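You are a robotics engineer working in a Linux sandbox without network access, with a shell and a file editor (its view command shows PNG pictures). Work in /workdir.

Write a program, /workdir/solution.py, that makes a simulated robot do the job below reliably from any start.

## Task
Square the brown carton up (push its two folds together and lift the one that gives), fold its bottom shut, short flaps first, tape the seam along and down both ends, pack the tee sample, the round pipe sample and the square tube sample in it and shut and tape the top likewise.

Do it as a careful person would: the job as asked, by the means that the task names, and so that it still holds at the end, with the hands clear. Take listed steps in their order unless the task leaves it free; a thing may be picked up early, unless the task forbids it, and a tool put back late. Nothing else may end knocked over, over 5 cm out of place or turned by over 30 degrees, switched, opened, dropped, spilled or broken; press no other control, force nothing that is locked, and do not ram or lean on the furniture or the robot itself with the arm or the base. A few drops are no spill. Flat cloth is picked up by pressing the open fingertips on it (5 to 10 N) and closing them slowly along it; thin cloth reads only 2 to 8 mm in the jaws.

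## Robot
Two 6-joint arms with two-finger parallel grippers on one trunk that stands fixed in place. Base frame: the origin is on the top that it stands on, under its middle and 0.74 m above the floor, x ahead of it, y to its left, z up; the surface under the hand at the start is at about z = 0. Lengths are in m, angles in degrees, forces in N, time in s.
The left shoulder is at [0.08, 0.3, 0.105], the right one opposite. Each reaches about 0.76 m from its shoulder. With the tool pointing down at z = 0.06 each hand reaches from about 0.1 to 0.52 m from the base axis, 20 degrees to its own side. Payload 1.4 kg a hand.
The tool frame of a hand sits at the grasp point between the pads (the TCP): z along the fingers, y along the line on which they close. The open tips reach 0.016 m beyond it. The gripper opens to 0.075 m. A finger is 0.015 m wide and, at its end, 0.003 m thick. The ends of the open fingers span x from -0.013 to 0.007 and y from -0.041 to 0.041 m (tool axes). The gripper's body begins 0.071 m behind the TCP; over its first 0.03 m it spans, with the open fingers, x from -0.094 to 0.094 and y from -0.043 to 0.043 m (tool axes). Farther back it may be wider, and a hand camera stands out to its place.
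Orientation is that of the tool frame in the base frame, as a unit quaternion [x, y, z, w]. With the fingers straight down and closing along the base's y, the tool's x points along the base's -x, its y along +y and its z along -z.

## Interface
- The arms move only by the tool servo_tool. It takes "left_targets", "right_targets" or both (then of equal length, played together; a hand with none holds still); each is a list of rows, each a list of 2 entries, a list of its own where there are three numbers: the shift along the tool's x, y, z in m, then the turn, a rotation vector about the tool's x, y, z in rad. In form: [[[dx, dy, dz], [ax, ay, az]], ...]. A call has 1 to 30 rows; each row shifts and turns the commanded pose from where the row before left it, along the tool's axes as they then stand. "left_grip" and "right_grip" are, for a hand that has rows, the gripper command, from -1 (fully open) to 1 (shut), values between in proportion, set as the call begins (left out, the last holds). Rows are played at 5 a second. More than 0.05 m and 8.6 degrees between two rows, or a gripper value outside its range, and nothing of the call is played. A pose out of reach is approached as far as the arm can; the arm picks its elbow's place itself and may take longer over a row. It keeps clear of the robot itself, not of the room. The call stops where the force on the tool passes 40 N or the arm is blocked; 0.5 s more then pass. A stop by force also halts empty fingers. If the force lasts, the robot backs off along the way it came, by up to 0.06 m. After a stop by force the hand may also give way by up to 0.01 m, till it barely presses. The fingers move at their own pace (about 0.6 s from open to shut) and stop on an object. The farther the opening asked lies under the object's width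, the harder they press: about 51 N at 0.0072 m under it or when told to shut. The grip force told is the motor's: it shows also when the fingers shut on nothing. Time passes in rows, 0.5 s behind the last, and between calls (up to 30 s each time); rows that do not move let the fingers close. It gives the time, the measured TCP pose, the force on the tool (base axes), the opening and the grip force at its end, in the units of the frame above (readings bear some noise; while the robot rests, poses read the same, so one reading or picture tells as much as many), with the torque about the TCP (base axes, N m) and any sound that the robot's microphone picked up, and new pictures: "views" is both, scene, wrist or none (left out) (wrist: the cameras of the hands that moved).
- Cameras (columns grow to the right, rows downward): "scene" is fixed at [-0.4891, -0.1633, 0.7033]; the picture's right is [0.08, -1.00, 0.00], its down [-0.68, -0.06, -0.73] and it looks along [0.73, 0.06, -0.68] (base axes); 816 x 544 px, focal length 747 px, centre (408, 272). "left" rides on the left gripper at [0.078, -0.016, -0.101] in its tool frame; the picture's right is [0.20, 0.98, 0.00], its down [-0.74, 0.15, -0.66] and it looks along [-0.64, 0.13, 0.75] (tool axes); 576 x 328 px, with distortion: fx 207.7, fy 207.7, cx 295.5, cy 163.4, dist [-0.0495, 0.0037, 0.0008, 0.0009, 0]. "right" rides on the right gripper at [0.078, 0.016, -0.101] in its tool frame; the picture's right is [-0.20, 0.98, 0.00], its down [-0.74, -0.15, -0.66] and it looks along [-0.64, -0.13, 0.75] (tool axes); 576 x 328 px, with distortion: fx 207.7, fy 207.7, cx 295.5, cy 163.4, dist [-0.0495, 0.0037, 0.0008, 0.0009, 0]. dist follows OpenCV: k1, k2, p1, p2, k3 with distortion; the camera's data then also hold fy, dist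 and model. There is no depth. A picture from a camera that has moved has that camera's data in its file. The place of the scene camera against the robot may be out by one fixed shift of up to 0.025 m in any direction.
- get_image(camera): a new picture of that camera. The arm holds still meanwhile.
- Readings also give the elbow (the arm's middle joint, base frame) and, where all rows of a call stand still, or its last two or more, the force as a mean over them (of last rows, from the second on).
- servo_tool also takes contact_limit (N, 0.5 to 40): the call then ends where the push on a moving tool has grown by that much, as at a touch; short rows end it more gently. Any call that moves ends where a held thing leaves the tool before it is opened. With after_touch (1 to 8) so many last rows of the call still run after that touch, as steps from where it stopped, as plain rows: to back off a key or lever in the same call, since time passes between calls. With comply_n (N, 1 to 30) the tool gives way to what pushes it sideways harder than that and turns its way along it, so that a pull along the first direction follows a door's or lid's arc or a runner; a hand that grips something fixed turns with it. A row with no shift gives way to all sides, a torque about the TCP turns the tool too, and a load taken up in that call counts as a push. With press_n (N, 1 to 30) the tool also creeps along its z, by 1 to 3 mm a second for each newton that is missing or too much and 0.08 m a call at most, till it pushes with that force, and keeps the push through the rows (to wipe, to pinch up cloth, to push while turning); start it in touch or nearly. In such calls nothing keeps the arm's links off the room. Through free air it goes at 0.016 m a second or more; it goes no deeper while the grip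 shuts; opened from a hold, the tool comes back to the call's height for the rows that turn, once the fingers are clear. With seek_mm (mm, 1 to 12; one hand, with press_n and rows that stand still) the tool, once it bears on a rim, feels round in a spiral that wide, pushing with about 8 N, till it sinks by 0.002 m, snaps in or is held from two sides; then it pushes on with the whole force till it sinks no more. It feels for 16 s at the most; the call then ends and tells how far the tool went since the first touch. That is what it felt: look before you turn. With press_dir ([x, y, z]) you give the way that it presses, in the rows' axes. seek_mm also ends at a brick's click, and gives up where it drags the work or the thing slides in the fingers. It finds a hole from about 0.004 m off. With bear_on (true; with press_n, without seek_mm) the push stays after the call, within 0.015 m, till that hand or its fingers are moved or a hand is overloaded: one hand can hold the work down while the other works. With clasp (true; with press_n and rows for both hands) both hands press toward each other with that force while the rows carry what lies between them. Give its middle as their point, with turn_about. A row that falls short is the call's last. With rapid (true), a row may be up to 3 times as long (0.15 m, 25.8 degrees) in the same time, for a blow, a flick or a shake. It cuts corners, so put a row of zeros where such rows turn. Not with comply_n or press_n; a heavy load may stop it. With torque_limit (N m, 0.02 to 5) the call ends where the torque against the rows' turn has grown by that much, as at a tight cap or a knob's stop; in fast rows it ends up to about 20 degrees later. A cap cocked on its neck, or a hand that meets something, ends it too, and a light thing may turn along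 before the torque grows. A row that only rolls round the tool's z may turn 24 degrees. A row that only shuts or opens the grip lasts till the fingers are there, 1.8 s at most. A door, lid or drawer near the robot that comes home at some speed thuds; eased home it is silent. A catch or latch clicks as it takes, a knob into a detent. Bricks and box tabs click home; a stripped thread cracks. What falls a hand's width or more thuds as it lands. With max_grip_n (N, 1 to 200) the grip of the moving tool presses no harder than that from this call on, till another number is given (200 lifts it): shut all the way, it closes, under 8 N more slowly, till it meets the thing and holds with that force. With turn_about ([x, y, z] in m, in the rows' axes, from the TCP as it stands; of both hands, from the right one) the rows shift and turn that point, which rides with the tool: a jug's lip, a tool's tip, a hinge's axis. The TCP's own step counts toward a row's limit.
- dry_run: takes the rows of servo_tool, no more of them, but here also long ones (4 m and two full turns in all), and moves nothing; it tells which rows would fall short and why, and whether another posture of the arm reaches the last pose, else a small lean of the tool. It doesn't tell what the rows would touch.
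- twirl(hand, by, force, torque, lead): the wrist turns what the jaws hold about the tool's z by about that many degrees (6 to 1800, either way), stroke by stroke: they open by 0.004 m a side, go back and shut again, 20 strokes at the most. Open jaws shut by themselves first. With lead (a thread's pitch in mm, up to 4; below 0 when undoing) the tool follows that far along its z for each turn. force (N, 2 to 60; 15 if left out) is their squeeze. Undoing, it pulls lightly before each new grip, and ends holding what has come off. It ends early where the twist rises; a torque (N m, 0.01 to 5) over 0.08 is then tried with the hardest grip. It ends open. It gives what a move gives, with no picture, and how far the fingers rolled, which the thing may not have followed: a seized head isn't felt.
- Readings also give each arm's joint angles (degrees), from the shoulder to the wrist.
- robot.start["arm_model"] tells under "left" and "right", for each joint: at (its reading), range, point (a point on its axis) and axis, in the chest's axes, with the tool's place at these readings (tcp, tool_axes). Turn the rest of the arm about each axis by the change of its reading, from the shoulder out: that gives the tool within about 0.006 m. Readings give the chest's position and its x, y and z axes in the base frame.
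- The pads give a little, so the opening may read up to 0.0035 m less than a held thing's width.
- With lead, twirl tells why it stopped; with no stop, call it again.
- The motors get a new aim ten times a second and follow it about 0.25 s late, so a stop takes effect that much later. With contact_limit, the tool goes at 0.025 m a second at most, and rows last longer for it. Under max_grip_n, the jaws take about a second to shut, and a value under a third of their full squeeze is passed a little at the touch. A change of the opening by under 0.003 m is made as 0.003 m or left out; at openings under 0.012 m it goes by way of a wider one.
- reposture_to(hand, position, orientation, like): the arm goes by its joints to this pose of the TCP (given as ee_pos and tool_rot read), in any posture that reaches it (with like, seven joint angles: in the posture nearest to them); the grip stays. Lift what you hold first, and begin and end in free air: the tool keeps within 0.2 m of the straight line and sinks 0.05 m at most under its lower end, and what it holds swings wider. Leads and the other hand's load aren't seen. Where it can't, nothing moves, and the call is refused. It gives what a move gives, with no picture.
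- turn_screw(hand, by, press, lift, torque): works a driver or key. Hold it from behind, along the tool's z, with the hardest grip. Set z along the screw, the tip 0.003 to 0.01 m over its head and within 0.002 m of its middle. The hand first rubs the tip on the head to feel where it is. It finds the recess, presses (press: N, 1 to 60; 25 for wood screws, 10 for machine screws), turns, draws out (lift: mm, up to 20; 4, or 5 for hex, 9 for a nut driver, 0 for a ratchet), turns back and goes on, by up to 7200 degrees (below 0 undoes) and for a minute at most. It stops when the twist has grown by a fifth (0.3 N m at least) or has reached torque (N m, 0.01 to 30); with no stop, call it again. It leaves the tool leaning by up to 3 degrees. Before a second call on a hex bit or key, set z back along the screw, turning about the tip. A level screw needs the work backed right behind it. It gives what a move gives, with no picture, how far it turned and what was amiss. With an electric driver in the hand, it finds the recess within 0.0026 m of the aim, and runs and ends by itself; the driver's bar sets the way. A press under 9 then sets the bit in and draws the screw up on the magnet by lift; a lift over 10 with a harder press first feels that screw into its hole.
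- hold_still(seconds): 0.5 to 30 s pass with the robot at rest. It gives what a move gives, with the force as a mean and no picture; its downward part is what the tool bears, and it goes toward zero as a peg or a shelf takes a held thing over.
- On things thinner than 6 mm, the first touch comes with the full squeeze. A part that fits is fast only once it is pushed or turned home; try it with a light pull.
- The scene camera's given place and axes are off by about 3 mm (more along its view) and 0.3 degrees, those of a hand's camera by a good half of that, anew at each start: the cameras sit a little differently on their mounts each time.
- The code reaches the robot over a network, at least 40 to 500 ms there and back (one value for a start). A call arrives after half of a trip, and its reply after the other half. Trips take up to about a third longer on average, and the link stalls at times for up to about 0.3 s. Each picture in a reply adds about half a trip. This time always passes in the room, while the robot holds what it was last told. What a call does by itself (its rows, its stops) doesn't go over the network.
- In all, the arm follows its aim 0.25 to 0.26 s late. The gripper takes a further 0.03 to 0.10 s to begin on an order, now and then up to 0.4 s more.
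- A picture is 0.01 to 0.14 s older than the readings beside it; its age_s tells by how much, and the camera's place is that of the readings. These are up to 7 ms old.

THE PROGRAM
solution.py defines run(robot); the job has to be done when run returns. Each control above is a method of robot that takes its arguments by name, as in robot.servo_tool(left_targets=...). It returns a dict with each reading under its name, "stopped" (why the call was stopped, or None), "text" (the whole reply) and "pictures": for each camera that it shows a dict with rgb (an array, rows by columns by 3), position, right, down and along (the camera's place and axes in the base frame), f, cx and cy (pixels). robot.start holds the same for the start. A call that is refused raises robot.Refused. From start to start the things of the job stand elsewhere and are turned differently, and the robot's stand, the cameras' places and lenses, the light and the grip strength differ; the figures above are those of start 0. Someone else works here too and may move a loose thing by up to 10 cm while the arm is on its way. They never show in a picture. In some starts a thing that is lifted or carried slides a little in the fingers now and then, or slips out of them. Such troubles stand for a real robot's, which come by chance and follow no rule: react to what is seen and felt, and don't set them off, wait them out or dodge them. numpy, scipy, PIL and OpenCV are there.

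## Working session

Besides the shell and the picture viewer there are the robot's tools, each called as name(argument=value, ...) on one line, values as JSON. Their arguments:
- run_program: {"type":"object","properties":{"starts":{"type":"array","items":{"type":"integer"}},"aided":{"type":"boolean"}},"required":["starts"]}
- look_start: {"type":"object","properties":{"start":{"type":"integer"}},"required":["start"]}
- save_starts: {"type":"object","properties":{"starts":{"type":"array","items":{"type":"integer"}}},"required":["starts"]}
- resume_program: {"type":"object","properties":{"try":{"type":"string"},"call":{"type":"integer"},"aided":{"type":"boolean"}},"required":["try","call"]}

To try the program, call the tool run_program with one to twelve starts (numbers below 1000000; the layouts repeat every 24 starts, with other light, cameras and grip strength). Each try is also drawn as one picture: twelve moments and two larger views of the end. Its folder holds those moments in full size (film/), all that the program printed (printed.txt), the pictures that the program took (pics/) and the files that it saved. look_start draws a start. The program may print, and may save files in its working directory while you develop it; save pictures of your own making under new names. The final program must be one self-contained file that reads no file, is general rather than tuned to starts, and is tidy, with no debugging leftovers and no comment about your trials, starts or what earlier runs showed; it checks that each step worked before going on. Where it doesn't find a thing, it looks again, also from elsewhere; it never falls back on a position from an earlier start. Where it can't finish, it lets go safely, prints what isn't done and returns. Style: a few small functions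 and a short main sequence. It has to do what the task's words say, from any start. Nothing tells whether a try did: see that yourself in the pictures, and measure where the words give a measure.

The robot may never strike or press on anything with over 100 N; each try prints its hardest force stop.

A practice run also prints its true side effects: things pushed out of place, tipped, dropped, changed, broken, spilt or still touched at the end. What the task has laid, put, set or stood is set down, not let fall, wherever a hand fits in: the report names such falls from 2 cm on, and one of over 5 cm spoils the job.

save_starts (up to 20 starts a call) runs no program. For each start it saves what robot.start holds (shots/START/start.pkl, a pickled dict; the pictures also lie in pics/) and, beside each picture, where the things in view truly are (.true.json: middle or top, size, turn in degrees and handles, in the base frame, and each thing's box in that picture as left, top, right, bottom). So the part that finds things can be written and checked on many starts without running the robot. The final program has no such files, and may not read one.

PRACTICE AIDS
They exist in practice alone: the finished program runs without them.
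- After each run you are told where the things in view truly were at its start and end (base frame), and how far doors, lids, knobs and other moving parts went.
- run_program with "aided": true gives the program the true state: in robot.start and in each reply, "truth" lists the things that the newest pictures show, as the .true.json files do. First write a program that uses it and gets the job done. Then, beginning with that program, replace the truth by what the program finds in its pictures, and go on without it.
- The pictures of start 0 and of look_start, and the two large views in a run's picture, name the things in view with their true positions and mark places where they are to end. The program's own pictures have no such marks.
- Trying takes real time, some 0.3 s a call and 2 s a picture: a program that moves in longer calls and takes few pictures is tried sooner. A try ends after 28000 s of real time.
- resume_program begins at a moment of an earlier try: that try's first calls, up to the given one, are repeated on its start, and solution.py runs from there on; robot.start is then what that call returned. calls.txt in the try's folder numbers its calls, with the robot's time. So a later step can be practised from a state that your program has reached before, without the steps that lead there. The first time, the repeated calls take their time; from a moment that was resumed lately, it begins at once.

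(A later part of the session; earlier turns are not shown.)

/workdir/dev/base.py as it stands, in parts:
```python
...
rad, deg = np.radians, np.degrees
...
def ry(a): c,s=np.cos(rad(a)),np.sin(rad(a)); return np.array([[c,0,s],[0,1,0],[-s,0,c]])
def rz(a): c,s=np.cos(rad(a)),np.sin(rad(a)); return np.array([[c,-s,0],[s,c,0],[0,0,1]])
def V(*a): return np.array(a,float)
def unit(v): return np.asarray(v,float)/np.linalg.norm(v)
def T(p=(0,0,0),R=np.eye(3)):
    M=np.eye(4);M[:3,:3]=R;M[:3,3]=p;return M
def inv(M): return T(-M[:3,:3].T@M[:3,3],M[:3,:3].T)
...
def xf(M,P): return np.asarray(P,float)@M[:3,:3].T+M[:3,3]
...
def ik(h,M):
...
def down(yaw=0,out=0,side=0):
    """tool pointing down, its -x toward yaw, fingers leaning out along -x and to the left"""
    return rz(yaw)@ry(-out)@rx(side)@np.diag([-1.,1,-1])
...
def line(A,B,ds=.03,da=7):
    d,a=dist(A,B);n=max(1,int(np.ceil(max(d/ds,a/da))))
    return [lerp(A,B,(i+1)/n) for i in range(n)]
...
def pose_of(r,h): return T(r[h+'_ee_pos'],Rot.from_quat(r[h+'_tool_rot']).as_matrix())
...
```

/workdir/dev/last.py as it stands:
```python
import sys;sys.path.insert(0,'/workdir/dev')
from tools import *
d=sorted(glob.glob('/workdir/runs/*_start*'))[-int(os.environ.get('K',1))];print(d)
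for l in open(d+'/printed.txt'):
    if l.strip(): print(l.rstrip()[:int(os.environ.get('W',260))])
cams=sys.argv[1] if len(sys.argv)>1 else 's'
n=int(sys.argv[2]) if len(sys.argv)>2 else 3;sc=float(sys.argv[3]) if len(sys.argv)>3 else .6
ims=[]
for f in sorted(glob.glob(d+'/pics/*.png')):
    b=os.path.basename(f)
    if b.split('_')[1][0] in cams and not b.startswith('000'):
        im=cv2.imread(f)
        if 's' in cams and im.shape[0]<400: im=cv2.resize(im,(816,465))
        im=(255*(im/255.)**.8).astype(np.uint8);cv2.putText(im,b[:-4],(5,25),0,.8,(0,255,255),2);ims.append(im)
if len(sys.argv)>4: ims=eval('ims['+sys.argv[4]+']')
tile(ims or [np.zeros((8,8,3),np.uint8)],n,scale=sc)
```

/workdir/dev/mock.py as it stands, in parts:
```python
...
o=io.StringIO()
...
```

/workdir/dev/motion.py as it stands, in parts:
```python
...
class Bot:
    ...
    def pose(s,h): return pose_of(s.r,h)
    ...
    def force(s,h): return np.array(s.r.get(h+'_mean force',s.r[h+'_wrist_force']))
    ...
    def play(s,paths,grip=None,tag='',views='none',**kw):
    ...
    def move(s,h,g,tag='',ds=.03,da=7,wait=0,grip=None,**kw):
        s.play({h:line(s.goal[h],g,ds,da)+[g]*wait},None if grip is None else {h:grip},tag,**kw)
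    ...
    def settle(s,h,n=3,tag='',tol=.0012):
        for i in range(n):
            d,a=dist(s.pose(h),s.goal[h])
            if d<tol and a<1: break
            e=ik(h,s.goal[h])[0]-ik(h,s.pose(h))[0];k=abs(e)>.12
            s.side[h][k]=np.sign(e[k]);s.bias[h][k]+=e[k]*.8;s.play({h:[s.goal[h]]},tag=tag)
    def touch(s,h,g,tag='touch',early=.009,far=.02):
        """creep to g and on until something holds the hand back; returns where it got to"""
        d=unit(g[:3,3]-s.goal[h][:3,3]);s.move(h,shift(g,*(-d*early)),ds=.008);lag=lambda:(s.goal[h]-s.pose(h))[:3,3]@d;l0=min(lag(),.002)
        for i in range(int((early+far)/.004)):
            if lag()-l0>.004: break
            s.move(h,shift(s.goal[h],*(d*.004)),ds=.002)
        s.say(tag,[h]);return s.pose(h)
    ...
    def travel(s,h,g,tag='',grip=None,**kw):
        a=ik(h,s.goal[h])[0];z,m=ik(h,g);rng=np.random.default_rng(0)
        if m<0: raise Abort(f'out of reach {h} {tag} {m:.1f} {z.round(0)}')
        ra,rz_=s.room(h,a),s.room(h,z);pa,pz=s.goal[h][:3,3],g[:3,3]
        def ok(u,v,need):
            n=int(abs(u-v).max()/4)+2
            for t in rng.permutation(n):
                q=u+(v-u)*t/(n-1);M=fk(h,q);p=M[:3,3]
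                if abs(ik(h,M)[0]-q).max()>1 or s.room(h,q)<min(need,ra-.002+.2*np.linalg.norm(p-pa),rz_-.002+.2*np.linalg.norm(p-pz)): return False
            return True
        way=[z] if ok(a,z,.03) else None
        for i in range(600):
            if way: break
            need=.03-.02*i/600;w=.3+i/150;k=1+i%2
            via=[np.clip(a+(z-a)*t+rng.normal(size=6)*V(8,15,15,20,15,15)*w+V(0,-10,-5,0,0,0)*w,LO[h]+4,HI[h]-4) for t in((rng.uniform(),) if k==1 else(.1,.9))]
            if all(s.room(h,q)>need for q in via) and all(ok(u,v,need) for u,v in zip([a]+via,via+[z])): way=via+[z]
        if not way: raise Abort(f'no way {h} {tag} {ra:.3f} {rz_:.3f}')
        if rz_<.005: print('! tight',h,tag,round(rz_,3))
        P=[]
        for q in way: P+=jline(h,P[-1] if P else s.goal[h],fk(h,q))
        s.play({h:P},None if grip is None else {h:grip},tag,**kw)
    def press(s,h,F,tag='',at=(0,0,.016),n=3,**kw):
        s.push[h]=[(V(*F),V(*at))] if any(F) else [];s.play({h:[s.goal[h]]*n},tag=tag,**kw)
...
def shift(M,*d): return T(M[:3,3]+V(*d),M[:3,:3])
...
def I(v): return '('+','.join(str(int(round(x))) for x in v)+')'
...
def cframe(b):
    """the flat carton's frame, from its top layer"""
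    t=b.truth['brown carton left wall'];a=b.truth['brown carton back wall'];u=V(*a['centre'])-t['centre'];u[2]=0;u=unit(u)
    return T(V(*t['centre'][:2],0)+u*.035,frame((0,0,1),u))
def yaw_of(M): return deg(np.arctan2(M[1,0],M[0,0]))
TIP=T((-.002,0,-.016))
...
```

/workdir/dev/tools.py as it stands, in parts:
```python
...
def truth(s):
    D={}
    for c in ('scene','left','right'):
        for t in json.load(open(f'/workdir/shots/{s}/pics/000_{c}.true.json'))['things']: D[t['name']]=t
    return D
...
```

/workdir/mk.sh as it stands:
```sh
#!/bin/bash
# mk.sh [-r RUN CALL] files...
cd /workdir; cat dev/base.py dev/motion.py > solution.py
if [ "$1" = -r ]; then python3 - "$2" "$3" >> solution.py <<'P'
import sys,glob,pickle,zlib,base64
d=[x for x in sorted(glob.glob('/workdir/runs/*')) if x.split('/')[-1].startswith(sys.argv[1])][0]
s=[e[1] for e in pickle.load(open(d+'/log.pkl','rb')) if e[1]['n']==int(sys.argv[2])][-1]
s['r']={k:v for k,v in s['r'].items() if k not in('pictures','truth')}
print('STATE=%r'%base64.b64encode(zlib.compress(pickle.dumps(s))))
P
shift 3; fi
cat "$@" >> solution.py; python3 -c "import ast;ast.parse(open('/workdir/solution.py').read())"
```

View /workdir/runs/023_start12/film.png

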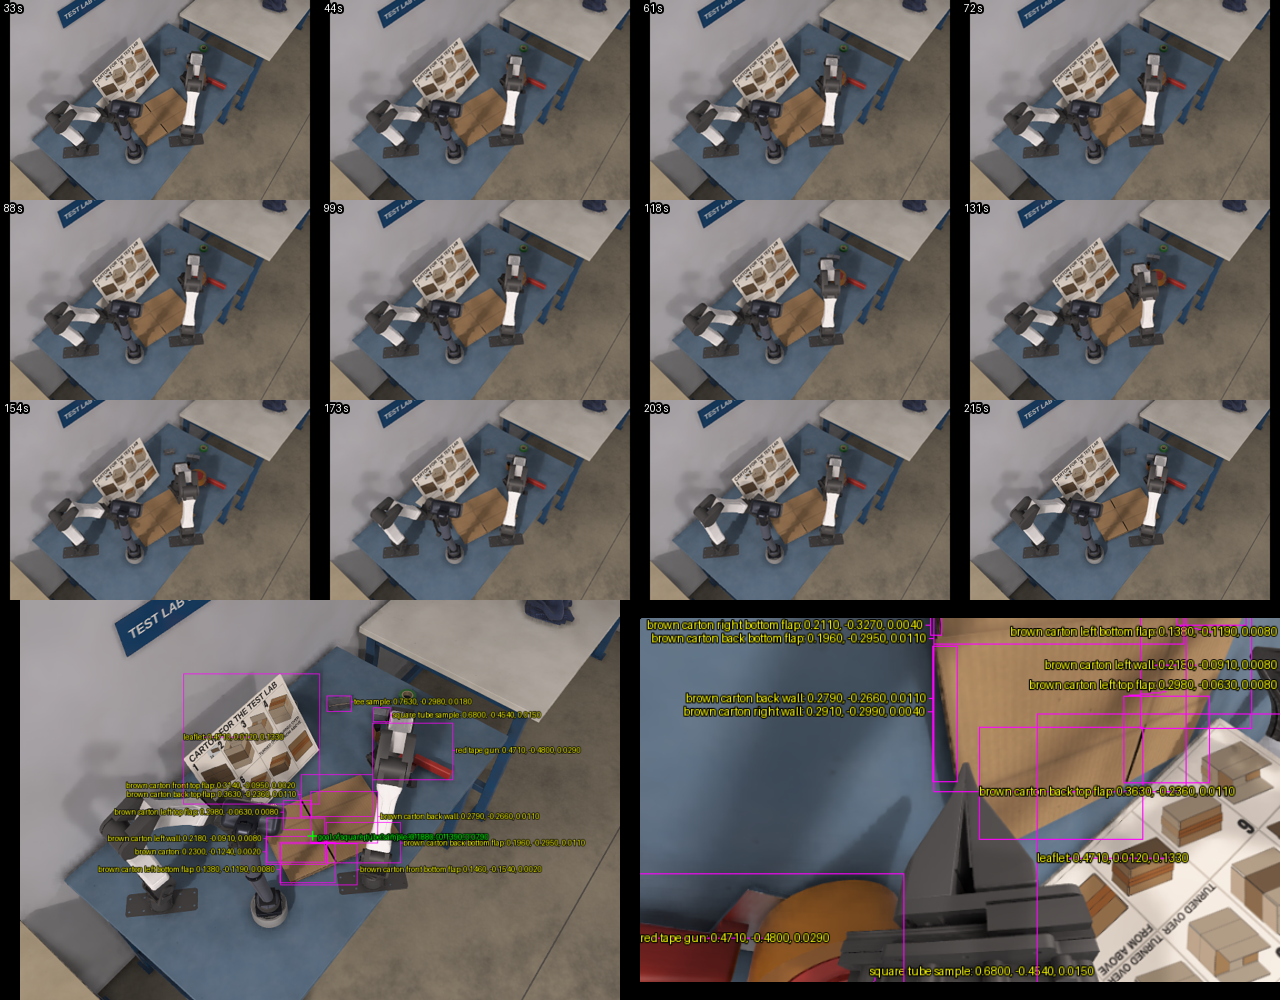

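```bash
cd /workdir; cat > dev/t.py <<'E'
exec(open('dev/base.py').read());exec(open('dev/motion.py').read())
lg=pickle.load(open('runs/023_start12/log.pkl','rb'))
class B: pass
for e in lg[:62]:
    s=e[1];b=B();b.truth=s['truth'];C=cframe(b)
    print(s['n'],I(C[:3,3]*1000),round(yaw_of(C),1),*[(I(xf(inv(C)@pose_of(s['r'],h),V(0,0,.016))*1000),I(xf(inv(C)@s['goal'][h],V(0,0,.016))*1000),I(s['r'][h+'_wrist_force'])) for h in(L,R)],sorted(k[13:] for k in [t['name'] for t in s['r']['truth']] if 'wall' in k))
E
python3 dev/t.py | cut -c1-200
```

```text
25 (205,-105,0) -61.6 ('(-126,5,25)', '(-123,3,28)', '(0,0,-4)') ('(282,1,42)', '(280,2,40)', '(-8,3,-1)') ['back wall', 'left wall', 'right wall']
26 (205,-105,0) -61.6 ('(-118,3,30)', '(-118,2,30)', '(-1,6,-1)') ('(281,0,33)', '(280,2,30)', '(0,0,3)') ['back wall', 'left wall', 'right wall']
27 (205,-105,0) -61.6 ('(-121,2,13)', '(-118,2,15)', '(2,0,4)') ('(282,1,31)', '(280,2,30)', '(0,1,3)') ['back wall', 'left wall', 'right wall']
28 (205,-105,0) -61.6 ('(-118,2,12)', '(-118,2,11)', '(2,1,4)') ('(282,1,31)', '(280,2,30)', '(1,0,3)') ['back wall', 'left wall', 'right wall']
29 (205,-105,0) -61.6 ('(-118,2,8)', '(-118,2,7)', '(1,2,7)') ('(282,1,31)', '(280,2,30)', '(0,1,3)') ['back wall', 'left wall', 'right wall']
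30 (205,-105,0) -61.6 ('(-117,2,8)', '(-118,2,3)', '(1,5,12)') ('(282,1,31)', '(280,2,30)', '(0,0,2)') ['back wall', 'left wall', 'right wall']
31 (205,-105,0) -61.6 ('(-123,0,4)', '(-117,2,8)', '(1,1,17)') ('(282,1,31)', '(280,2,30)', '(1,0,2)') ['back wall', 'left wall', 'right wall']
32 (205,-105,0) -61.6 ('(-123,0,4)', '(-117,2,8)', '(1,0,17)') ('(282,0,14)', '(280,2,11)', '(0,1,2)') ['back wall', 'left wall', 'right wall']
33 (205,-105,0) -61.6 ('(-123,0,4)', '(-117,2,8)', '(0,1,18)') ('(282,1,9)', '(280,2,7)', '(0,-1,3)') ['back wall', 'left wall', 'right wall']
34 (205,-105,0) -61.6 ('(-123,0,4)', '(-117,2,8)', '(2,1,16)') ('(282,1,5)', '(280,2,3)', '(0,0,3)') ['back wall', 'left wall', 'right wall']
35 (205,-105,0) -61.6 ('(-123,0,4)', '(-117,2,8)', '(0,1,17)') ('(283,1,1)', '(280,2,-1)', '(0,0,3)') ['back wall', 'left wall', 'right wall']
36 (205,-105,0) -61.6 ('(-123,0,4)', '(-117,2,8)', '(1,1,16)') ('(282,1,-1)', '(280,2,-5)', '(0,-1,5)') ['back wall', 'left wall', 'right wall']
37 (205,-105,0) -61.6 ('(-123,0,4)', '(-117,2,8)', '(0,1,18)') ('(282,1,-2)', '(280,2,-9)', '(1,-1,6)') ['back wall', 'left wall', 'right wall']
38 (205,-105,0) -61.6 ('(-123,0,3)', '(-117,2,8)', '(1,0,17)') ('(278,3,1)', '(275,2,4)', '(6,-4,-1)') ['back wall', 'left wall', 'right wall']
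39 (205,-105,0) -61.6 ('(-123,0,3)', '(-117,2,8)', '(2,0,16)') ('(273,2,3)', '(275,2,4)', '(6,-3,-2)') ['back wall', 'left wall', 'right wall']
40 (205,-105,0) -61.6 ('(-123,0,3)', '(-117,2,8)', '(1,1,18)') ('(271,-1,2)', '(275,2,4)', '(8,-4,-2)') ['back wall', 'left wall', 'right wall']
41 (205,-105,0) -61.6 ('(-123,0,3)', '(-117,2,8)', '(2,2,17)') ('(276,1,4)', '(275,2,4)', '(0,1,-4)') ['back wall', 'left wall', 'right wall']
42 (200,-99,0) -61.4 ('(-115,2,3)', '(-110,4,8)', '(0,1,17)') ('(261,1,4)', '(259,2,4)', '(8,-4,0)') ['back wall', 'left wall', 'right wall']
43 (198,-96,0) -60.9 ('(-109,5,4)', '(-106,5,8)', '(-2,5,17)') ('(259,0,5)', '(262,0,4)', '(6,-6,-2)') ['back wall', 'left wall', 'right wall']
44 (199,-95,0) -61.4 ('(-108,4,5)', '(-106,3,8)', '(-1,6,18)') ('(258,1,5)', '(263,1,4)', '(9,-9,-1)') ['back wall', 'left wall', 'right wall']
45 (199,-95,0) -61.4 ('(-107,4,6)', '(-106,3,8)', '(-3,12,16)') ('(257,1,5)', '(263,1,4)', '(13,-13,-1)') ['back wall', 'left wall', 'right wall']
46 (199,-95,0) -61.4 ('(-106,6,7)', '(-106,3,8)', '(-3,13,16)') ('(256,0,6)', '(263,1,4)', '(12,-15,-1)') ['back wall', 'left wall', 'right wall']
47 (199,-95,0) -61.4 ('(-106,7,7)', '(-106,3,8)', '(-4,14,18)') ('(255,0,5)', '(263,1,4)', '(12,-19,-2)') ['back wall', 'left wall', 'right wall']
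48 (199,-95,0) -61.2 ('(-106,7,7)', '(-106,3,8)', '(-4,14,18)') ('(255,0,13)', '(263,0,12)', '(6,-16,-4)') ['back wall', 'left wall', 'right wall']
49 (199,-95,0) -60.9 ('(-106,7,7)', '(-106,4,8)', '(-3,14,17)') ('(255,1,20)', '(263,-1,20)', '(7,-16,-4)') ['back wall', 'left wall', 'right wall']
50 (199,-95,0) -60.9 ('(-106,7,7)', '(-106,4,8)', '(-4,15,17)') ('(255,-1,11)', '(263,-1,4)', '(8,-17,3)') ['back wall', 'left wall', 'right wall']
51 (200,-95,0) -60.9 ('(-108,3,7)', '(-106,3,8)', '(0,2,12)') ('(261,1,10)', '(262,-2,4)', '(-1,1,2)') ['back wall', 'left wall', 'right wall']
52 (200,-95,0) -60.9 ('(-108,3,7)', '(-106,3,8)', '(0,3,15)') ('(296,0,10)', '(292,-2,4)', '(-9,3,-1)') ['back wall', 'left wall', 'right wall']
53 (200,-95,0) -60.9 ('(-116,5,27)', '(-116,3,28)', '(0,0,-6)') ('(295,-2,12)', '(292,-2,4)', '(-9,4,0)') ['back wall', 'left wall', 'right wall']
54 (200,-95,0) -60.9 ('(-119,2,29)', '(-118,2,30)', '(3,-1,-4)') ('(282,3,27)', '(280,2,30)', '(0,-1,-4)') ['back wall', 'left wall', 'right wall']
55 (200,-95,0) -60.9 ('(-121,1,14)', '(-118,2,15)', '(1,0,4)') ('(280,2,31)', '(280,2,30)', '(-1,-1,-4)') ['back wall', 'left wall', 'right wall']
56 (200,-95,0) -60.9 ('(-118,2,12)', '(-118,2,11)', '(1,0,5)') ('(280,2,31)', '(280,2,30)', '(-1,-1,-3)') ['back wall', 'left wall', 'right wall']
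57 (200,-95,0) -60.9 ('(-118,2,8)', '(-118,2,7)', '(0,3,7)') ('(280,2,31)', '(280,2,30)', '(-1,0,-4)') ['back wall', 'left wall', 'right wall']
58 (200,-95,0) -60.9 ('(-118,1,8)', '(-118,2,3)', '(0,6,13)') ('(280,2,31)', '(280,2,30)', '(0,-1,-4)') ['back wall', 'left wall', 'right wall']
59 (200,-95,0) -60.9 ('(-122,0,4)', '(-118,1,8)', '(0,-1,15)') ('(280,2,32)', '(280,2,30)', '(0,-1,-4)') ['back wall', 'left wall', 'right wall']
60 (200,-95,0) -60.9 ('(-122,0,4)', '(-118,1,8)', '(0,-1,15)') ('(280,2,16)', '(280,2,11)', '(2,0,2)') ['back wall', 'left wall', 'right wall']
61 (200,-95,0) -60.9 ('(-122,0,4)', '(-118,1,8)', '(0,0,15)') ('(281,3,14)', '(280,2,7)', '(0,-1,3)') ['back wall', 'left wall', 'right wall']
62 (200,-95,0) -60.9 ('(-122,0,4)', '(-118,1,8)', '(0,-1,15)') ('(275,2,16)', '(275,2,17)', '(5,-3,-2)') ['back wall', 'left wall', 'right wall']
63 (200,-95,0) -60.9 ('(-122,0,4)', '(-118,1,8)', '(-1,-1,16)') ('(251,1,17)', '(251,2,17)', '(8,-4,-1)') ['back wall', 'left wall', 'right wall']
64 (200,-95,0) -60.9 ('(-120,1,6)', '(-118,1,8)', '(0,2,15)') ('(234,2,21)', '(251,2,17)', '(7,-3,-1)') ['back wall', 'left wall', 'right wall']
65 (200,-95,0) -60.9 ('(-119,2,6)', '(-118,1,8)', '(0,4,15)') ('(215,-3,31)', '(251,2,17)', '(6,-4,-1)') ['back wall', 'left wall', 'right wall']
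66 (200,-95,0) -60.9 ('(-118,3,7)', '(-118,1,8)', '(-2,7,15)') ('(196,-7,41)', '(251,2,17)', '(7,-2,0)') ['back wall', 'left wall', 'right wall']
67 (200,-95,0) -60.9 ('(-118,3,7)', '(-118,1,8)', '(-2,10,15)') ('(179,-10,53)', '(251,2,17)', '(5,-3,-1)') ['back wall', 'left wall', 'right wall']
68 (200,-95,0) -60.9 ('(-108,13,8)', '(-118,1,8)', '(-1,10,12)') ('(165,-9,61)', '(251,2,17)', '(4,-2,0)') ['back wall', 'left wall', 'right wall']
69 (202,-97,0) -61.5 ('(-106,17,8)', '(-120,0,8)', '(-1,6,8)') ('(167,-2,63)', '(248,4,25)', '(-1,-1,-3)') ['back wall', 'left wall', 'right wall']
70 (202,-97,0) -61.9 ('(-106,16,8)', '(-121,-2,8)', '(-2,6,8)') ('(169,3,65)', '(248,5,33)', '(0,-2,-5)') ['back wall', 'left wall', 'right wall']
71 (202,-97,0) -61.9 ('(-106,16,8)', '(-121,-2,8)', '(-2,6,9)') ('(162,-6,62)', '(248,5,17)', '(1,-1,2)') ['back wall', 'left wall', 'right wall']
72 (202,-97,0) -61.9 ('(-109,10,8)', '(-121,-2,8)', '(0,-3,6)') ('(234,4,17)', '(248,5,17)', '(-3,2,-1)') ['back wall', 'left wall', 'right wall']
73 (202,-97,0) -61.9 ('(-109,10,8)', '(-121,-2,8)', '(2,-1,7)') ('(283,12,24)', '(278,6,17)', '(-6,2,-1)') ['back wall', 'left wall', 'right wall']
74 (202,-97,0) -61.9 ('(-128,4,27)', '(-131,-2,28)', '(-2,1,-4)') ('(281,7,26)', '(278,6,17)', '(-7,4,0)') ['back wall', 'left wall', 'right wall']
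75 (202,-97,0) -61.9 ('(-119,5,29)', '(-118,2,30)', '(-5,2,-1)') ('(281,4,33)', '(280,2,30)', '(-2,2,-3)') ['back wall', 'left wall', 'right wall']
76 (202,-97,0) -61.9 ('(-121,3,15)', '(-118,2,15)', '(-1,-1,4)') ('(280,3,33)', '(280,2,30)', '(-1,1,-2)') ['back wall', 'left wall', 'right wall']
77 (202,-97,0) -61.9 ('(-118,4,13)', '(-118,2,11)', '(-2,0,4)') ('(280,3,33)', '(280,2,30)', '(-1,2,-3)') ['back wall', 'left wall', 'right wall']
78 (202,-97,0) -61.9 ('(-118,4,9)', '(-118,2,7)', '(-1,-1,4)') ('(280,3,33)', '(280,2,30)', '(0,2,-3)') ['back wall', 'left wall', 'right wall']
79 (202,-97,0) -61.9 ('(-117,4,8)', '(-118,2,3)', '(-1,0,6)') ('(281,3,34)', '(280,2,30)', '(-1,2,-4)') ['back wall', 'left wall', 'right wall']
80 (202,-97,0) -61.9 ('(-121,1,5)', '(-117,4,8)', '(-2,-3,14)') ('(281,3,34)', '(280,2,30)', '(-1,2,-3)') ['back wall', 'left wall', 'right wall']
81 (202,-97,0) -61.9 ('(-121,1,5)', '(-117,4,8)', '(-2,-3,14)') ('(281,3,19)', '(280,2,11)', '(0,0,2)') ['back wall', 'left wall', 'right wall']
82 (202,-97,0) -61.9 ('(-121,1,5)', '(-117,4,8)', '(-3,-4,14)') ('(277,2,25)', '(275,2,28)', '(0,0,-4)') ['back wall', 'left wall', 'right wall']
83 (202,-97,0) -61.9 ('(-121,1,5)', '(-117,4,8)', '(-2,-3,14)') ('(275,2,30)', '(275,2,28)', '(-3,0,-2)') ['back wall', 'left wall', 'right wall']
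84 (202,-97,0) -61.9 ('(-121,1,5)', '(-117,4,8)', '(-2,-4,14)') ('(273,1,29)', '(275,2,28)', '(5,-3,1)') ['back wall', 'left wall', 'right wall']
85 (202,-97,0) -61.9 ('(-121,1,5)', '(-117,4,8)', '(-2,-4,13)') ('(275,4,29)', '(275,2,28)', '(-4,2,-3)') ['back wall', 'left wall', 'right wall']
86 (202,-97,0) -61.9 ('(-121,1,5)', '(-117,4,8)', '(-2,-3,14)') ('(251,2,27)', '(251,2,28)', '(8,-4,0)') ['back wall', 'left wall', 'right wall']
```

```bash
cd /workdir; python3 - <<'E'
s=open('dev/motion.py').read()
s=s.replace("l0=min(lag(),.002)","l0=lag()").replace("            if lag()-l0>.004: break\n","            l0=min(l0,lag())\n            if lag()-l0>.005: break\n")
s=s.replace("def touch(s,h,g,tag='touch',early=.009,far=.02)","def touch(s,h,g,tag='touch',early=.012,far=.02)")
s=s.replace("a=ik(h,s.goal[h])[0];z,m=ik(h,g);rng","s.bias[h]*=0;a=ik(h,s.goal[h])[0];z,m=ik(h,g);rng")
open('dev/motion.py','w').write(s)
E
cat > dev/p11.py <<'E'
P0=V(0,0,.016)
def W(b): return 180-b.truth['brown carton back wall']['now']
def trial(b,tl,tr,h,fs=(5,10,16,22,28)):
    C=cframe(b);u=C[:3,0];b.quiet=True;b.bias[R]*=0
    gl=lambda x,z:C@T((x,0,z),rz(-18)@ry(-tl)@down(90))@TIP
    gr=lambda x,z:C@T((x,0,z),ry(tr)@down(90))@TIP
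    b.play({L:line(b.goal[L],gl(-.116,.035)),R:line(b.goal[R],gr(.28,.03))})
    b.goal[L]=b.touch(L,gl(-.116,.006));b.press(L,(0,0,-14))
    z0=b.touch(R,gr(.28,.0))[2,3]-gr(0,0)[2,3]
    b.move(R,gr(.28,z0+h+.006));b.move(R,gr(.27,z0+h));b.settle(R)
    b.move(R,gr(.25,z0+h),ds=.005);o=[]
    loc=lambda k:xf(inv(C)@b.pose(k),P0)*1000
    for f in fs:
        b.push[L]=[(u*f*.8+V(0,0,-max(14,f*.7)),P0)];b.push[R]=[(-u*f,P0)];b.play({k:[b.goal[k]]*3 for k in(L,R)})
        p=loc(R);o.append(f'F{f} x{p[0]:.0f} z{p[2]-z0*1000:.1f} W{W(b):.1f}')
        if W(b)>3.5 or p[0]<225: break
    for i in range(2):
        b.move(R,shift(b.goal[R],0,0,.008),ds=.004,wait=1);p=loc(R);o.append(f'up x{p[0]:.0f} z{p[2]-z0*1000:.1f} W{W(b):.1f}')
    print(b.n,tl,tr,h,f'z0 {z0*1000:.1f} L',I(loc(L)),I(b.force(R)),'|'.join(o))
    b.move(R,shift(b.goal[R],0,0,-.016),ds=.004)
    b.push={L:[(V(0,0,-8),P0)],R:[]};b.play({k:[b.goal[k]]*3 for k in(L,R)});b.move(R,shift(b.goal[R],*(u*.03)))
    b.push[L]=[];b.move(L,shift(b.goal[L],*(-u*.01+V(0,0,.02))));print('  after',W(b))
def job(b):
    b.push[L]=[];b.move(L,shift(b.goal[L],0,0,.02))
    for a in((38,28,.009),(46,28,.007),(46,6,.004),(30,6,.004),(30,28,.008),(38,28,.004)):
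        trial(b,*a)
E
./mk.sh -r 021 24 dev/p11.py; python3 dev/mock.py 12 | cut -c1-100| tail -3
```

```text
171 38 28 0.004 z0 0.0 L (-163,19,0) (-7,3,-1) F5 x222 z13.6 W2.0|up x224 z29.2 W2.0|up x224 z37.4 W
  after 2.0
END call 175
```

resume_program(try="021_start12", call=24, aided=true)

```text
start 12: the program ran to its end; ended at 107 s after 67 calls; force stops 0; side effects: none; picture: runs/024_start12/film.png
truly, at the start (base frame, m): tee sample middle [0.763, -0.298, 0.018], turned 95.0 degrees; brown carton inside top [0.145, -0.155, 0.079], turned -72.0 degrees; round pipe sample middle [0.749, -0.124, 0.019], turned 77.0 degrees; square tube sample middle [0.68, -0.454, 0.015], turned -110.0 degrees; brown carton back top flap middle [0.318, -0.257, 0.011], turned to 0.0 degrees (shut 90.0, open 0.0); brown carton back wall middle [0.233, -0.284, 0.011], turned to 178.0 degrees (shut 90.0, open 0.0); red tape gun middle [0.471, -0.48, 0.029], turned 50.0 degrees; leaflet middle [0.466, 0.017, 0.133], turned -43.0 degrees; brown carton front top flap middle [0.273, -0.114, 0.002], turned to 0.0 degrees (shut 90.0, open 0.0); brown carton back bottom flap middle [0.149, -0.311, 0.011], turned to 0.0 degrees (shut 90.0, open 0.0); brown carton left top flap middle [0.258, -0.082, 0.008], turned to 0.0 degrees (shut 90.0, open 0.0); brown carton left wall middle [0.177, -0.108, 0.008], turned to 2.0 degrees (shut 90.0, open 0.0); brown carton front bottom flap middle [0.103, -0.168, 0.002], turned to 0.0 degrees (shut 90.0, open 0.0); brown carton left bottom flap middle [0.096, -0.133, 0.008], turned to 0.0 degrees (shut 90.0, open 0.0)
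truly, at the end (base frame, m): brown carton middle [0.169, -0.033, 0.002], turned -57.0 degrees; tee sample middle [0.763, -0.298, 0.018], turned 95.0 degrees; brown carton inside top [0.132, -0.057, 0.079], turned -57.0 degrees; round pipe sample middle [0.749, -0.124, 0.019], turned 77.0 degrees; square tube sample middle [0.68, -0.454, 0.015], turned -110.0 degrees; brown carton left wall middle [0.151, -0.003, 0.008], turned to 2.0 degrees (shut 90.0, open 0.0); brown carton right wall middle [0.269, -0.189, 0.004], turned to 2.0 degrees (shut 90.0, open 0.0); brown carton left top flap middle [0.222, 0.043, 0.008], turned to -0.1 degrees (shut 90.0, open 0.0); brown carton left bottom flap middle [0.079, -0.049, 0.008], turned to -0.1 degrees (shut 90.0, open 0.0); brown carton right bottom flap middle [0.197, -0.234, 0.005], turned to 0.3 degrees (shut 90.0, open 0.0); brown carton back wall middle [0.25, -0.159, 0.011], turned to 178.0 degrees (shut 90.0, open 0.0); brown carton back top flap middle [0.325, -0.111, 0.011], turned to 0.0 degrees (shut 90.0, open 0.0); brown carton front bottom flap middle [0.095, -0.081, 0.002], turned to 0.3 degrees (shut 90.0, open 0.0); brown carton back bottom flap middle [0.175, -0.207, 0.011], turned to 0.0 degrees (shut 90.0, open 0.0); red tape gun middle [0.471, -0.48, 0.029], turned 50.0 degrees; leaflet middle [0.469, 0.014, 0.133], turned -43.0 degrees
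truly, parts that move: brown carton back top flap turns from 90 (shut) to 0 (open) degrees: 0 at the start, 0 to 0 on the way, 0 at the end; brown carton back wall turns from 90 (shut) to 0 (open) degrees: 178 at the start, 174.9 to 178 on the way, 178 at the end; brown carton front top flap turns from 90 (shut) to 0 (open) degrees: 0 at the start, -0.1 to 0.2 on the way, 0.1 at the end; brown carton back bottom flap turns from 90 (shut) to 0 (open) degrees: 0 at the start, 0 to 0 on the way, 0 at the end; brown carton left top flap turns from 90 (shut) to 0 (open) degrees: 0 at the start, -0.1 to 0 on the way, -0.1 at the end; brown carton left wall turns from 90 (shut) to 0 (open) degrees: 2 at the start, 2 to 5.1 on the way, 2 at the end; brown carton front bottom flap turns from 90 (shut) to 0 (open) degrees: 0 at the start, 0 to 0.3 on the way, 0.3 at the end; brown carton left bottom flap turns from 90 (shut) to 0 (open) degrees: 0 at the start, -0.1 to 0 on the way, -0.1 at the end
```

```bash
cd /workdir; python3 dev/last.py sr 3 .6
```

```text
/workdir/runs/024_start12
52 38 28 0.009 z0 -2.1 L (-113,8,6) (9,-20,0) F5 x251 z7.8 W2.0|F10 x249 z8.1 W2.0|F16 x247 z8.2 W2.0|F22 x245 z7.8 W2.0|F28 x243 z7.5 W2.0|up x245 z11.9 W3.0|up x245 z18.1 W5.1
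  after 2.0
80 46 28 0.007 z0 -1.6 L (-91,25,19) (0,1,-5) F5 x248 z6.5 W2.0|F10 x247 z6.7 W2.0|F16 x230 z12.0 W2.0|F22 x154 z56.0 W2.0|up x157 z58.5 W2.0|up x161 z60.9 W2.0
  after 2.0
   >> ["left hand out of reach, approached as far as the arm can: row 2 (row 2: the arm would meet the robot's body; short by 0.009 m and 2.0 degrees)"]
ABORT stop
END call 91
```

```bash
cd /workdir; cat > dev/p10.py <<'E'
P0=V(0,0,.016)
def fold(th): return V(.11+.15*np.cos(rad(th)),0,.004+.15*np.sin(rad(th)))
def job(b):
    b.quiet=False;C=cframe(b);u=C[:3,0]
    M=T(b.pose(R)[:3,3]*(1,1,0)+b.goal[R][:3,3]*(0,0,1),b.goal[R][:3,:3]);A=V(-.11,0,.004)
    for th,f in((10,26),(14,24),(20,20),(28,16),(38,12),(50,9),(62,7),(76,5),(90,4)):
        d=C[:3,:3]@(fold(th)-fold(7));b.push[R]=[(-f*(C[:3,:3]@unit(fold(th)-A)),P0)]
        b.push[L]=[(u*f*.8+V(0,0,-max(14,f*.7)),P0)]
        N=T(xf(M,P0)+d,C[:3,:3]@ry(max(28-th*.6,-3))@down(90))@T(-P0)
        b.play({R:line(b.goal[R],N,.008),L:[b.goal[L]]},tag=f'th{th}',views='both' if th in(38,90) else 'none')
    b.push[R]=[];g=b.goal[R];b.move(R,shift(g,*(u*.06)),'rel',ds=.01,wait=5,views='scene');b.move(R,b.goal[R],'wait',wait=25)
E
./mk.sh -r 024 52 dev/p10.py; python3 dev/mock.py 12 | tail -5
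```

```text
END call 63
```

resume_program(try="024_start12", call=52, aided=true)

```text
start 12: the program ran to its end; ended at 85 s after 11 calls; force stops 0; side effects: none; picture: runs/025_start12/film.png
truly, at the start (base frame, m): tee sample middle [0.763, -0.298, 0.018], turned 95.0 degrees; brown carton inside top [0.145, -0.155, 0.079], turned -72.0 degrees; round pipe sample middle [0.749, -0.124, 0.019], turned 77.0 degrees; square tube sample middle [0.68, -0.454, 0.015], turned -110.0 degrees; brown carton back top flap middle [0.318, -0.257, 0.011], turned to 0.0 degrees (shut 90.0, open 0.0); brown carton back wall middle [0.233, -0.284, 0.011], turned to 178.0 degrees (shut 90.0, open 0.0); red tape gun middle [0.471, -0.48, 0.029], turned 50.0 degrees; leaflet middle [0.466, 0.017, 0.133], turned -43.0 degrees; brown carton front top flap middle [0.273, -0.114, 0.002], turned to 0.0 degrees (shut 90.0, open 0.0); brown carton back bottom flap middle [0.149, -0.311, 0.011], turned to 0.0 degrees (shut 90.0, open 0.0); brown carton left top flap middle [0.258, -0.082, 0.008], turned to 0.0 degrees (shut 90.0, open 0.0); brown carton left wall middle [0.177, -0.108, 0.008], turned to 2.0 degrees (shut 90.0, open 0.0); brown carton front bottom flap middle [0.103, -0.168, 0.002], turned to 0.0 degrees (shut 90.0, open 0.0); brown carton left bottom flap middle [0.096, -0.133, 0.008], turned to 0.0 degrees (shut 90.0, open 0.0)
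truly, at the end (base frame, m): brown carton middle [0.204, -0.098, 0.002], turned -60.0 degrees; tee sample middle [0.763, -0.298, 0.018], turned 95.0 degrees; brown carton inside top [0.166, -0.12, 0.079], turned -60.0 degrees; round pipe sample middle [0.749, -0.124, 0.019], turned 77.0 degrees; square tube sample middle [0.68, -0.454, 0.015], turned -110.0 degrees; brown carton left wall middle [0.181, -0.057, 0.044], turned to 31.4 degrees (shut 90.0, open 0.0); brown carton back wall middle [0.268, -0.209, 0.084], turned to 148.6 degrees (shut 90.0, open 0.0); brown carton left top flap middle [0.255, -0.016, 0.044], turned to 1.3 degrees (shut 90.0, open 0.0); brown carton left bottom flap middle [0.107, -0.1, 0.044], turned to 0.0 degrees (shut 90.0, open 0.0); brown carton back top flap middle [0.345, -0.165, 0.084], turned to 0.0 degrees (shut 90.0, open 0.0); brown carton back bottom flap middle [0.191, -0.253, 0.084], turned to 0.0 degrees (shut 90.0, open 0.0); brown carton front top flap middle [0.281, -0.054, 0.002], turned to 0.1 degrees (shut 90.0, open 0.0); brown carton front bottom flap middle [0.127, -0.142, 0.002], turned to 0.1 degrees (shut 90.0, open 0.0); brown carton right bottom flap middle [0.218, -0.292, 0.041], turned to -0.0 degrees (shut 90.0, open 0.0); leaflet middle [0.464, 0.011, 0.133], turned -42.0 degrees; red tape gun middle [0.471, -0.48, 0.029], turned 50.0 degrees
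truly, parts that move: brown carton back top flap turns from 90 (shut) to 0 (open) degrees: 0 at the start, 0 to 0 on the way, 0 at the end; brown carton back wall turns from 90 (shut) to 0 (open) degrees: 178 at the start, 89.8 to 178 on the way, 148.6 at the end; brown carton front top flap turns from 90 (shut) to 0 (open) degrees: 0 at the start, 0 to 0.1 on the way, 0.1 at the end; brown carton back bottom flap turns from 90 (shut) to 0 (open) degrees: 0 at the start, 0 to 0 on the way, 0 at the end; brown carton left top flap turns from 90 (shut) to 0 (open) degrees: 0 at the start, 0 to 6.3 on the way, 1.3 at the end; brown carton left wall turns from 90 (shut) to 0 (open) degrees: 2 at the start, 2 to 90.2 on the way, 31.4 at the end; brown carton front bottom flap turns from 90 (shut) to 0 (open) degrees: 0 at the start, 0 to 0.1 on the way, 0.1 at the end; brown carton left bottom flap turns from 90 (shut) to 0 (open) degrees: 0 at the start, 0 to 0 on the way, 0 at the end
```

```bash
cd /workdir; python3 dev/last.py sr 3 .6
```

```text
/workdir/runs/025_start12
#53 th10 t65 |r p(348,-309,44) e(10,8,-1) a(3,-3,-1) F(12,-23,0) g0 |l p(156,8,19) e(5,2,-2) a(0,-1,1) F(-6,20,22) g0 W10.4 B0/-0/0/0 T0/?/0/0 C(208,-94,2)y-57t0
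#54 th14 t66 |r p(347,-307,54) e(9,8,-2) a(3,-3,-1) F(15,-22,3) g0 |l p(155,8,19) e(5,2,-2) a(0,-1,1) F(-5,20,20) g0 W14.3 B0/-0/0/0 T0/?/0/0 C(209,-94,2)y-57t0
#55 th20 t67 |r p(342,-303,72) e(7,7,0) a(3,-2,0) F(13,-18,4) g0 |l p(155,8,19) e(4,1,-2) a(0,-1,1) F(-6,16,17) g0 W21.1 B0/-0/0/0 T0/?/0/0 C(208,-94,2)y-58t0
#56 th28 t68 |r p(332,-295,94) e(3,6,3) a(2,-1,0) F(13,-15,6) g0 |l p(154,8,19) e(3,2,-2) a(0,0,1) F(-5,14,16) g0 W30.5 B0/-0/0/0 T0/?/0/0 C(207,-95,2)y-58t0
#57 th38 t70 |r p(320,-282,117) e(-2,5,5) a(2,-1,-1) F(9,-10,6) g0 |l p(152,8,19) e(2,2,-2) a(0,0,1) F(-3,11,16) g0 W41.6 B0/-0/0/0 T0/?/?/0 C(206,-97,2)y-59t0
#58 th50 t71 |r p(306,-259,140) e(-3,8,5) a(2,0,0) F(4,-7,3) g0 |l p(151,8,18) e(1,2,-2) a(0,0,1) F(-2,9,17) g0 W54.8 B0/-0/0/0 T0/?/?/0 C(206,-97,2)y-59t0
#59 th62 t73 |r p(291,-236,156) e(-4,8,3) a(2,0,0) F(3,-4,0) g0 |l p(150,8,19) e(0,2,-2) a(0,0,1) F(-1,5,17) g0 W66.8 B0/-0/0/0 T0/?/?/0 C(206,-98,2)y-59t0
#60 th76 t74 |r p(274,-210,166) e(-4,5,0) a(1,1,0) F(2,-3,-2) g0 |l p(150,8,19) e(-1,2,-2) a(0,0,1) F(0,5,16) g0 W79.1 B0/-0/0/0 T0/?/?/0 C(205,-98,3)y-60t0
#61 th90 t76 |r p(252,-185,171) e(-7,-1,0) a(0,2,0) F(0,-5,-4) g0 |l p(149,9,17) e(-2,2,-3) a(1,1,1) F(-2,5,14) g0 W90.2 B0/-0/0/0 T6/?/?/0 C(201,-100,4)y-62t0
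#62 rel t79 |r p(291,-240,175) e(1,-4,5) a(-1,-2,0) F(-6,-1,-5) g0 W60.3 B0/-0/0/0 T1/?/?/0 C(205,-98,11)y-60t5
#63 wait t85 |r p(292,-239,176) e(2,-3,5) a(-1,-2,0) F(-6,-1,-5) g0 W31.4 B0/-0/0/0 T1/?/?/0 C(204,-98,2)y-60t0
END call 63
```

```bash
cd /workdir; ls runs/025_start12/pics; python3 dev/last.py slr 3 .7 >/dev/null
```

```text
071_left.json
071_left.png
071_right.json
071_right.png
071_scene.json
071_scene.png
075_left.json
075_left.png
075_right.json
075_right.png
075_scene.json
075_scene.png
076_scene.json
076_scene.png
```

View /workdir/viz/a.png

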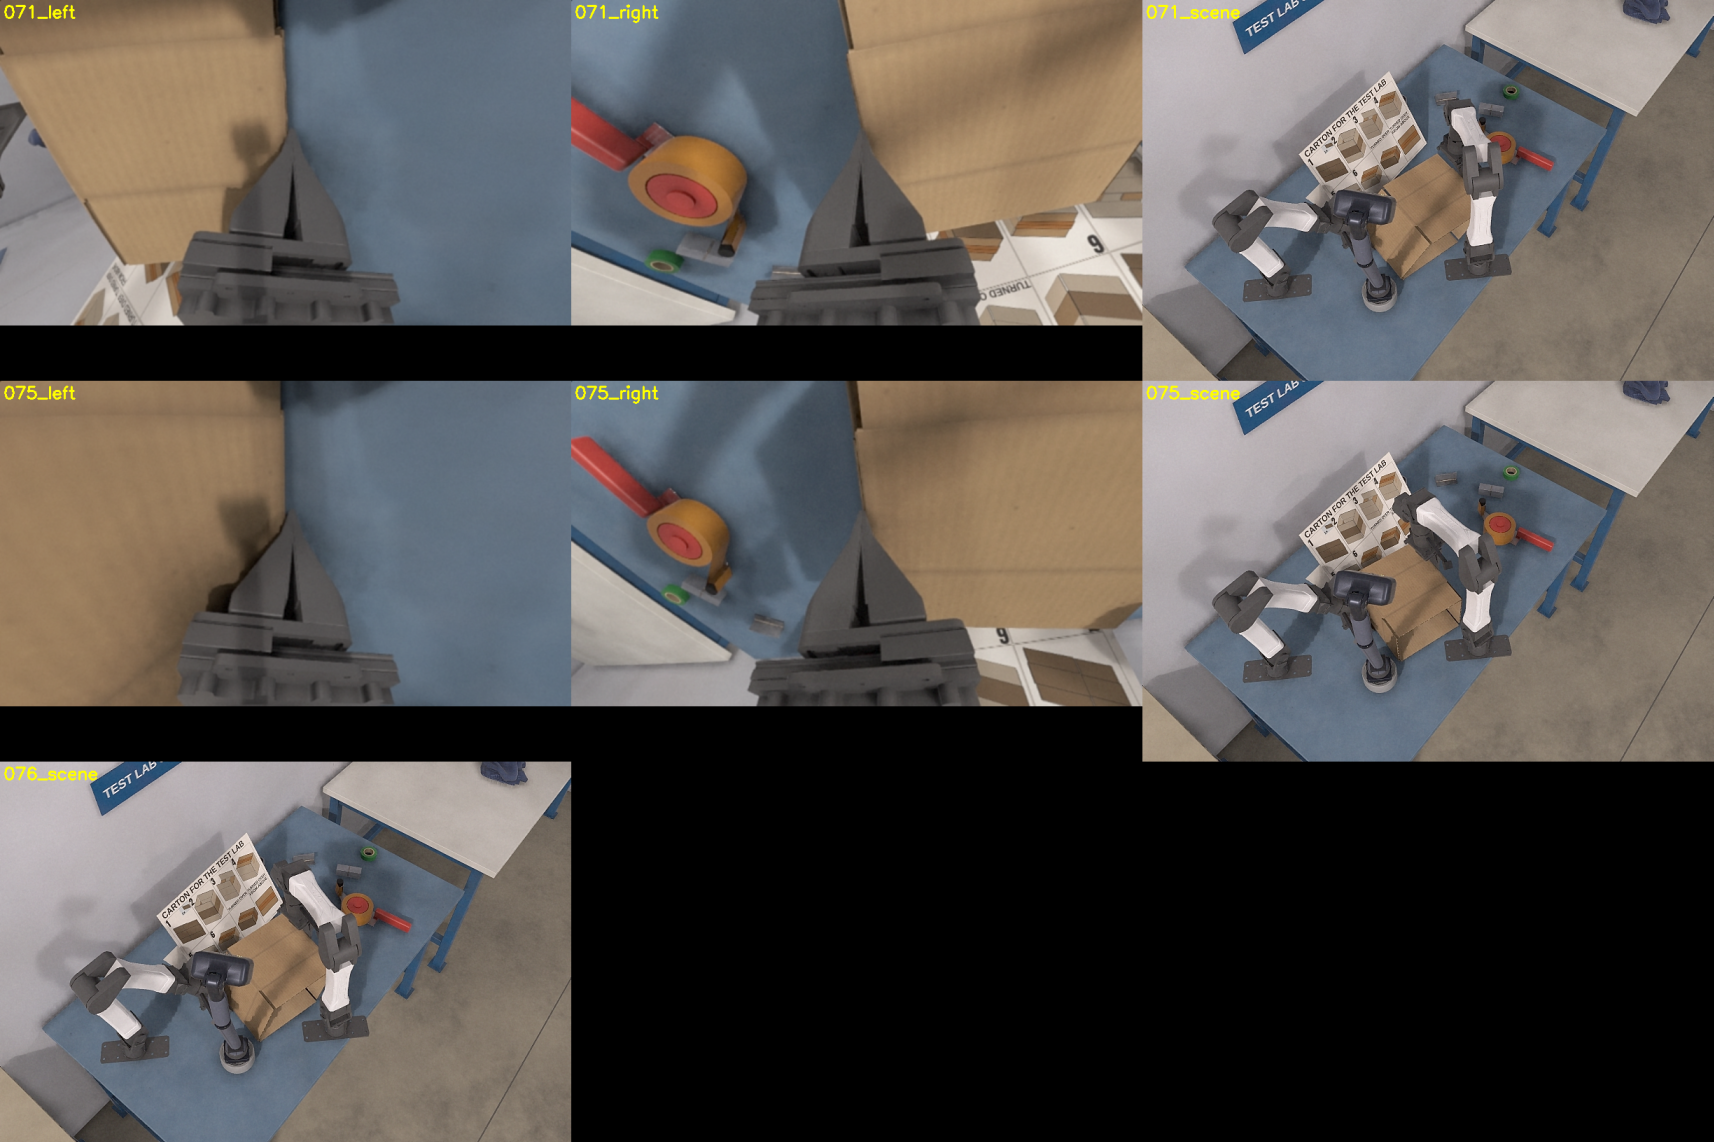

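```bash
cd /workdir; cat > dev/p12.py <<'E'
P0=V(0,0,.016)
def fold(th): return V(.11+.15*np.cos(rad(th)),0,.004+.15*np.sin(rad(th)))
def W(b):
    N=b.truth_now
    return 180-N['brown carton back wall']['now'] if 'brown carton back wall' in N else N['brown carton left wall']['now']
def cf(b):
    t=b.truth['brown carton'];return T((*t['centre'][:2],0),rz(t['yaw']))
def job(b):
    b.quiet=False;C=cf(b);u=C[:3,0]
    for i in range(4): b.move(R,b.goal[R],'hold',wait=28)
    b.push[R]=[];g=b.goal[R]
    for th in(80,65,50,35,20): b.move(R,shift(g,*(C[:3,:3]@(fold(th)-fold(90))+u*.0003*(90-th))),f'back{th}',ds=.01)
    b.move(R,shift(b.goal[R],*(u*.02+V(0,0,.02))),'wait',wait=25,views='scene')
    C=cf(b);w=W(b);PC=V(0,.008,-.004)
    O=C[:3,:3]@ry(-20)@down(90,15)
    PC[1]*=np.sign((O.T@-u)[1])
    at=lambda th,dx=0:T(xf(C,fold(th)+V(dx+.003,0,.003)),O)@T(-PC)
    b.move(R,at(w,.02),'pre');b.move(R,at(w,0),'at',ds=.005)
    for th,h,n in((w+5,4,2),(55,5,3),(70,5,4),(85,5,7),(88,4,12)):
        b.push[R]=[(-u*h+V(0,0,-n),PC)];b.play({R:line(b.goal[R],at(th),.008)},tag=f'th{th}')
    b.push[L]=[];b.move(L,shift(b.goal[L],*(-u*.02+V(0,0,.02))),'Lout',views='scene')
    b.travel(L,T((.05,.36,.2),down(-20,30)),'Laway',views='scene')
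    for th,h,n in((100,2,10),(115,1,7),(130,0,5),(145,0,4)):
        b.push[R]=[(-u*h+V(0,0,-n),PC)];b.play({R:line(b.goal[R],at(th),.008)},tag=f'th{th}',views='scene' if th>140 else 'none')
    b.push[R]=[]
    for th in(130,115,100,85,70): b.move(R,at(th,.003),f'back{th}',ds=.01)
    b.move(R,shift(b.goal[R],*(u*.02+V(0,0,.02))),'wait',wait=25,views='scene')
E
./mk.sh -r 025 61 dev/p12.py; python3 dev/mock.py 12 | tail -5
```

```text
ABORT out of reach left Laway -36.3 [125. -29. 110. 124.  17. 149.]
END call 79
```

```bash
cd /workdir; sed -i 's/T((.05,.36,.2),down(-20,30))/fk(L,V(-40,-25,110,55,0,0))/' dev/p12.py; ./mk.sh -r 025 61 dev/p12.py; python3 dev/mock.py 12 | tail -5
```

```text
END call 90
```

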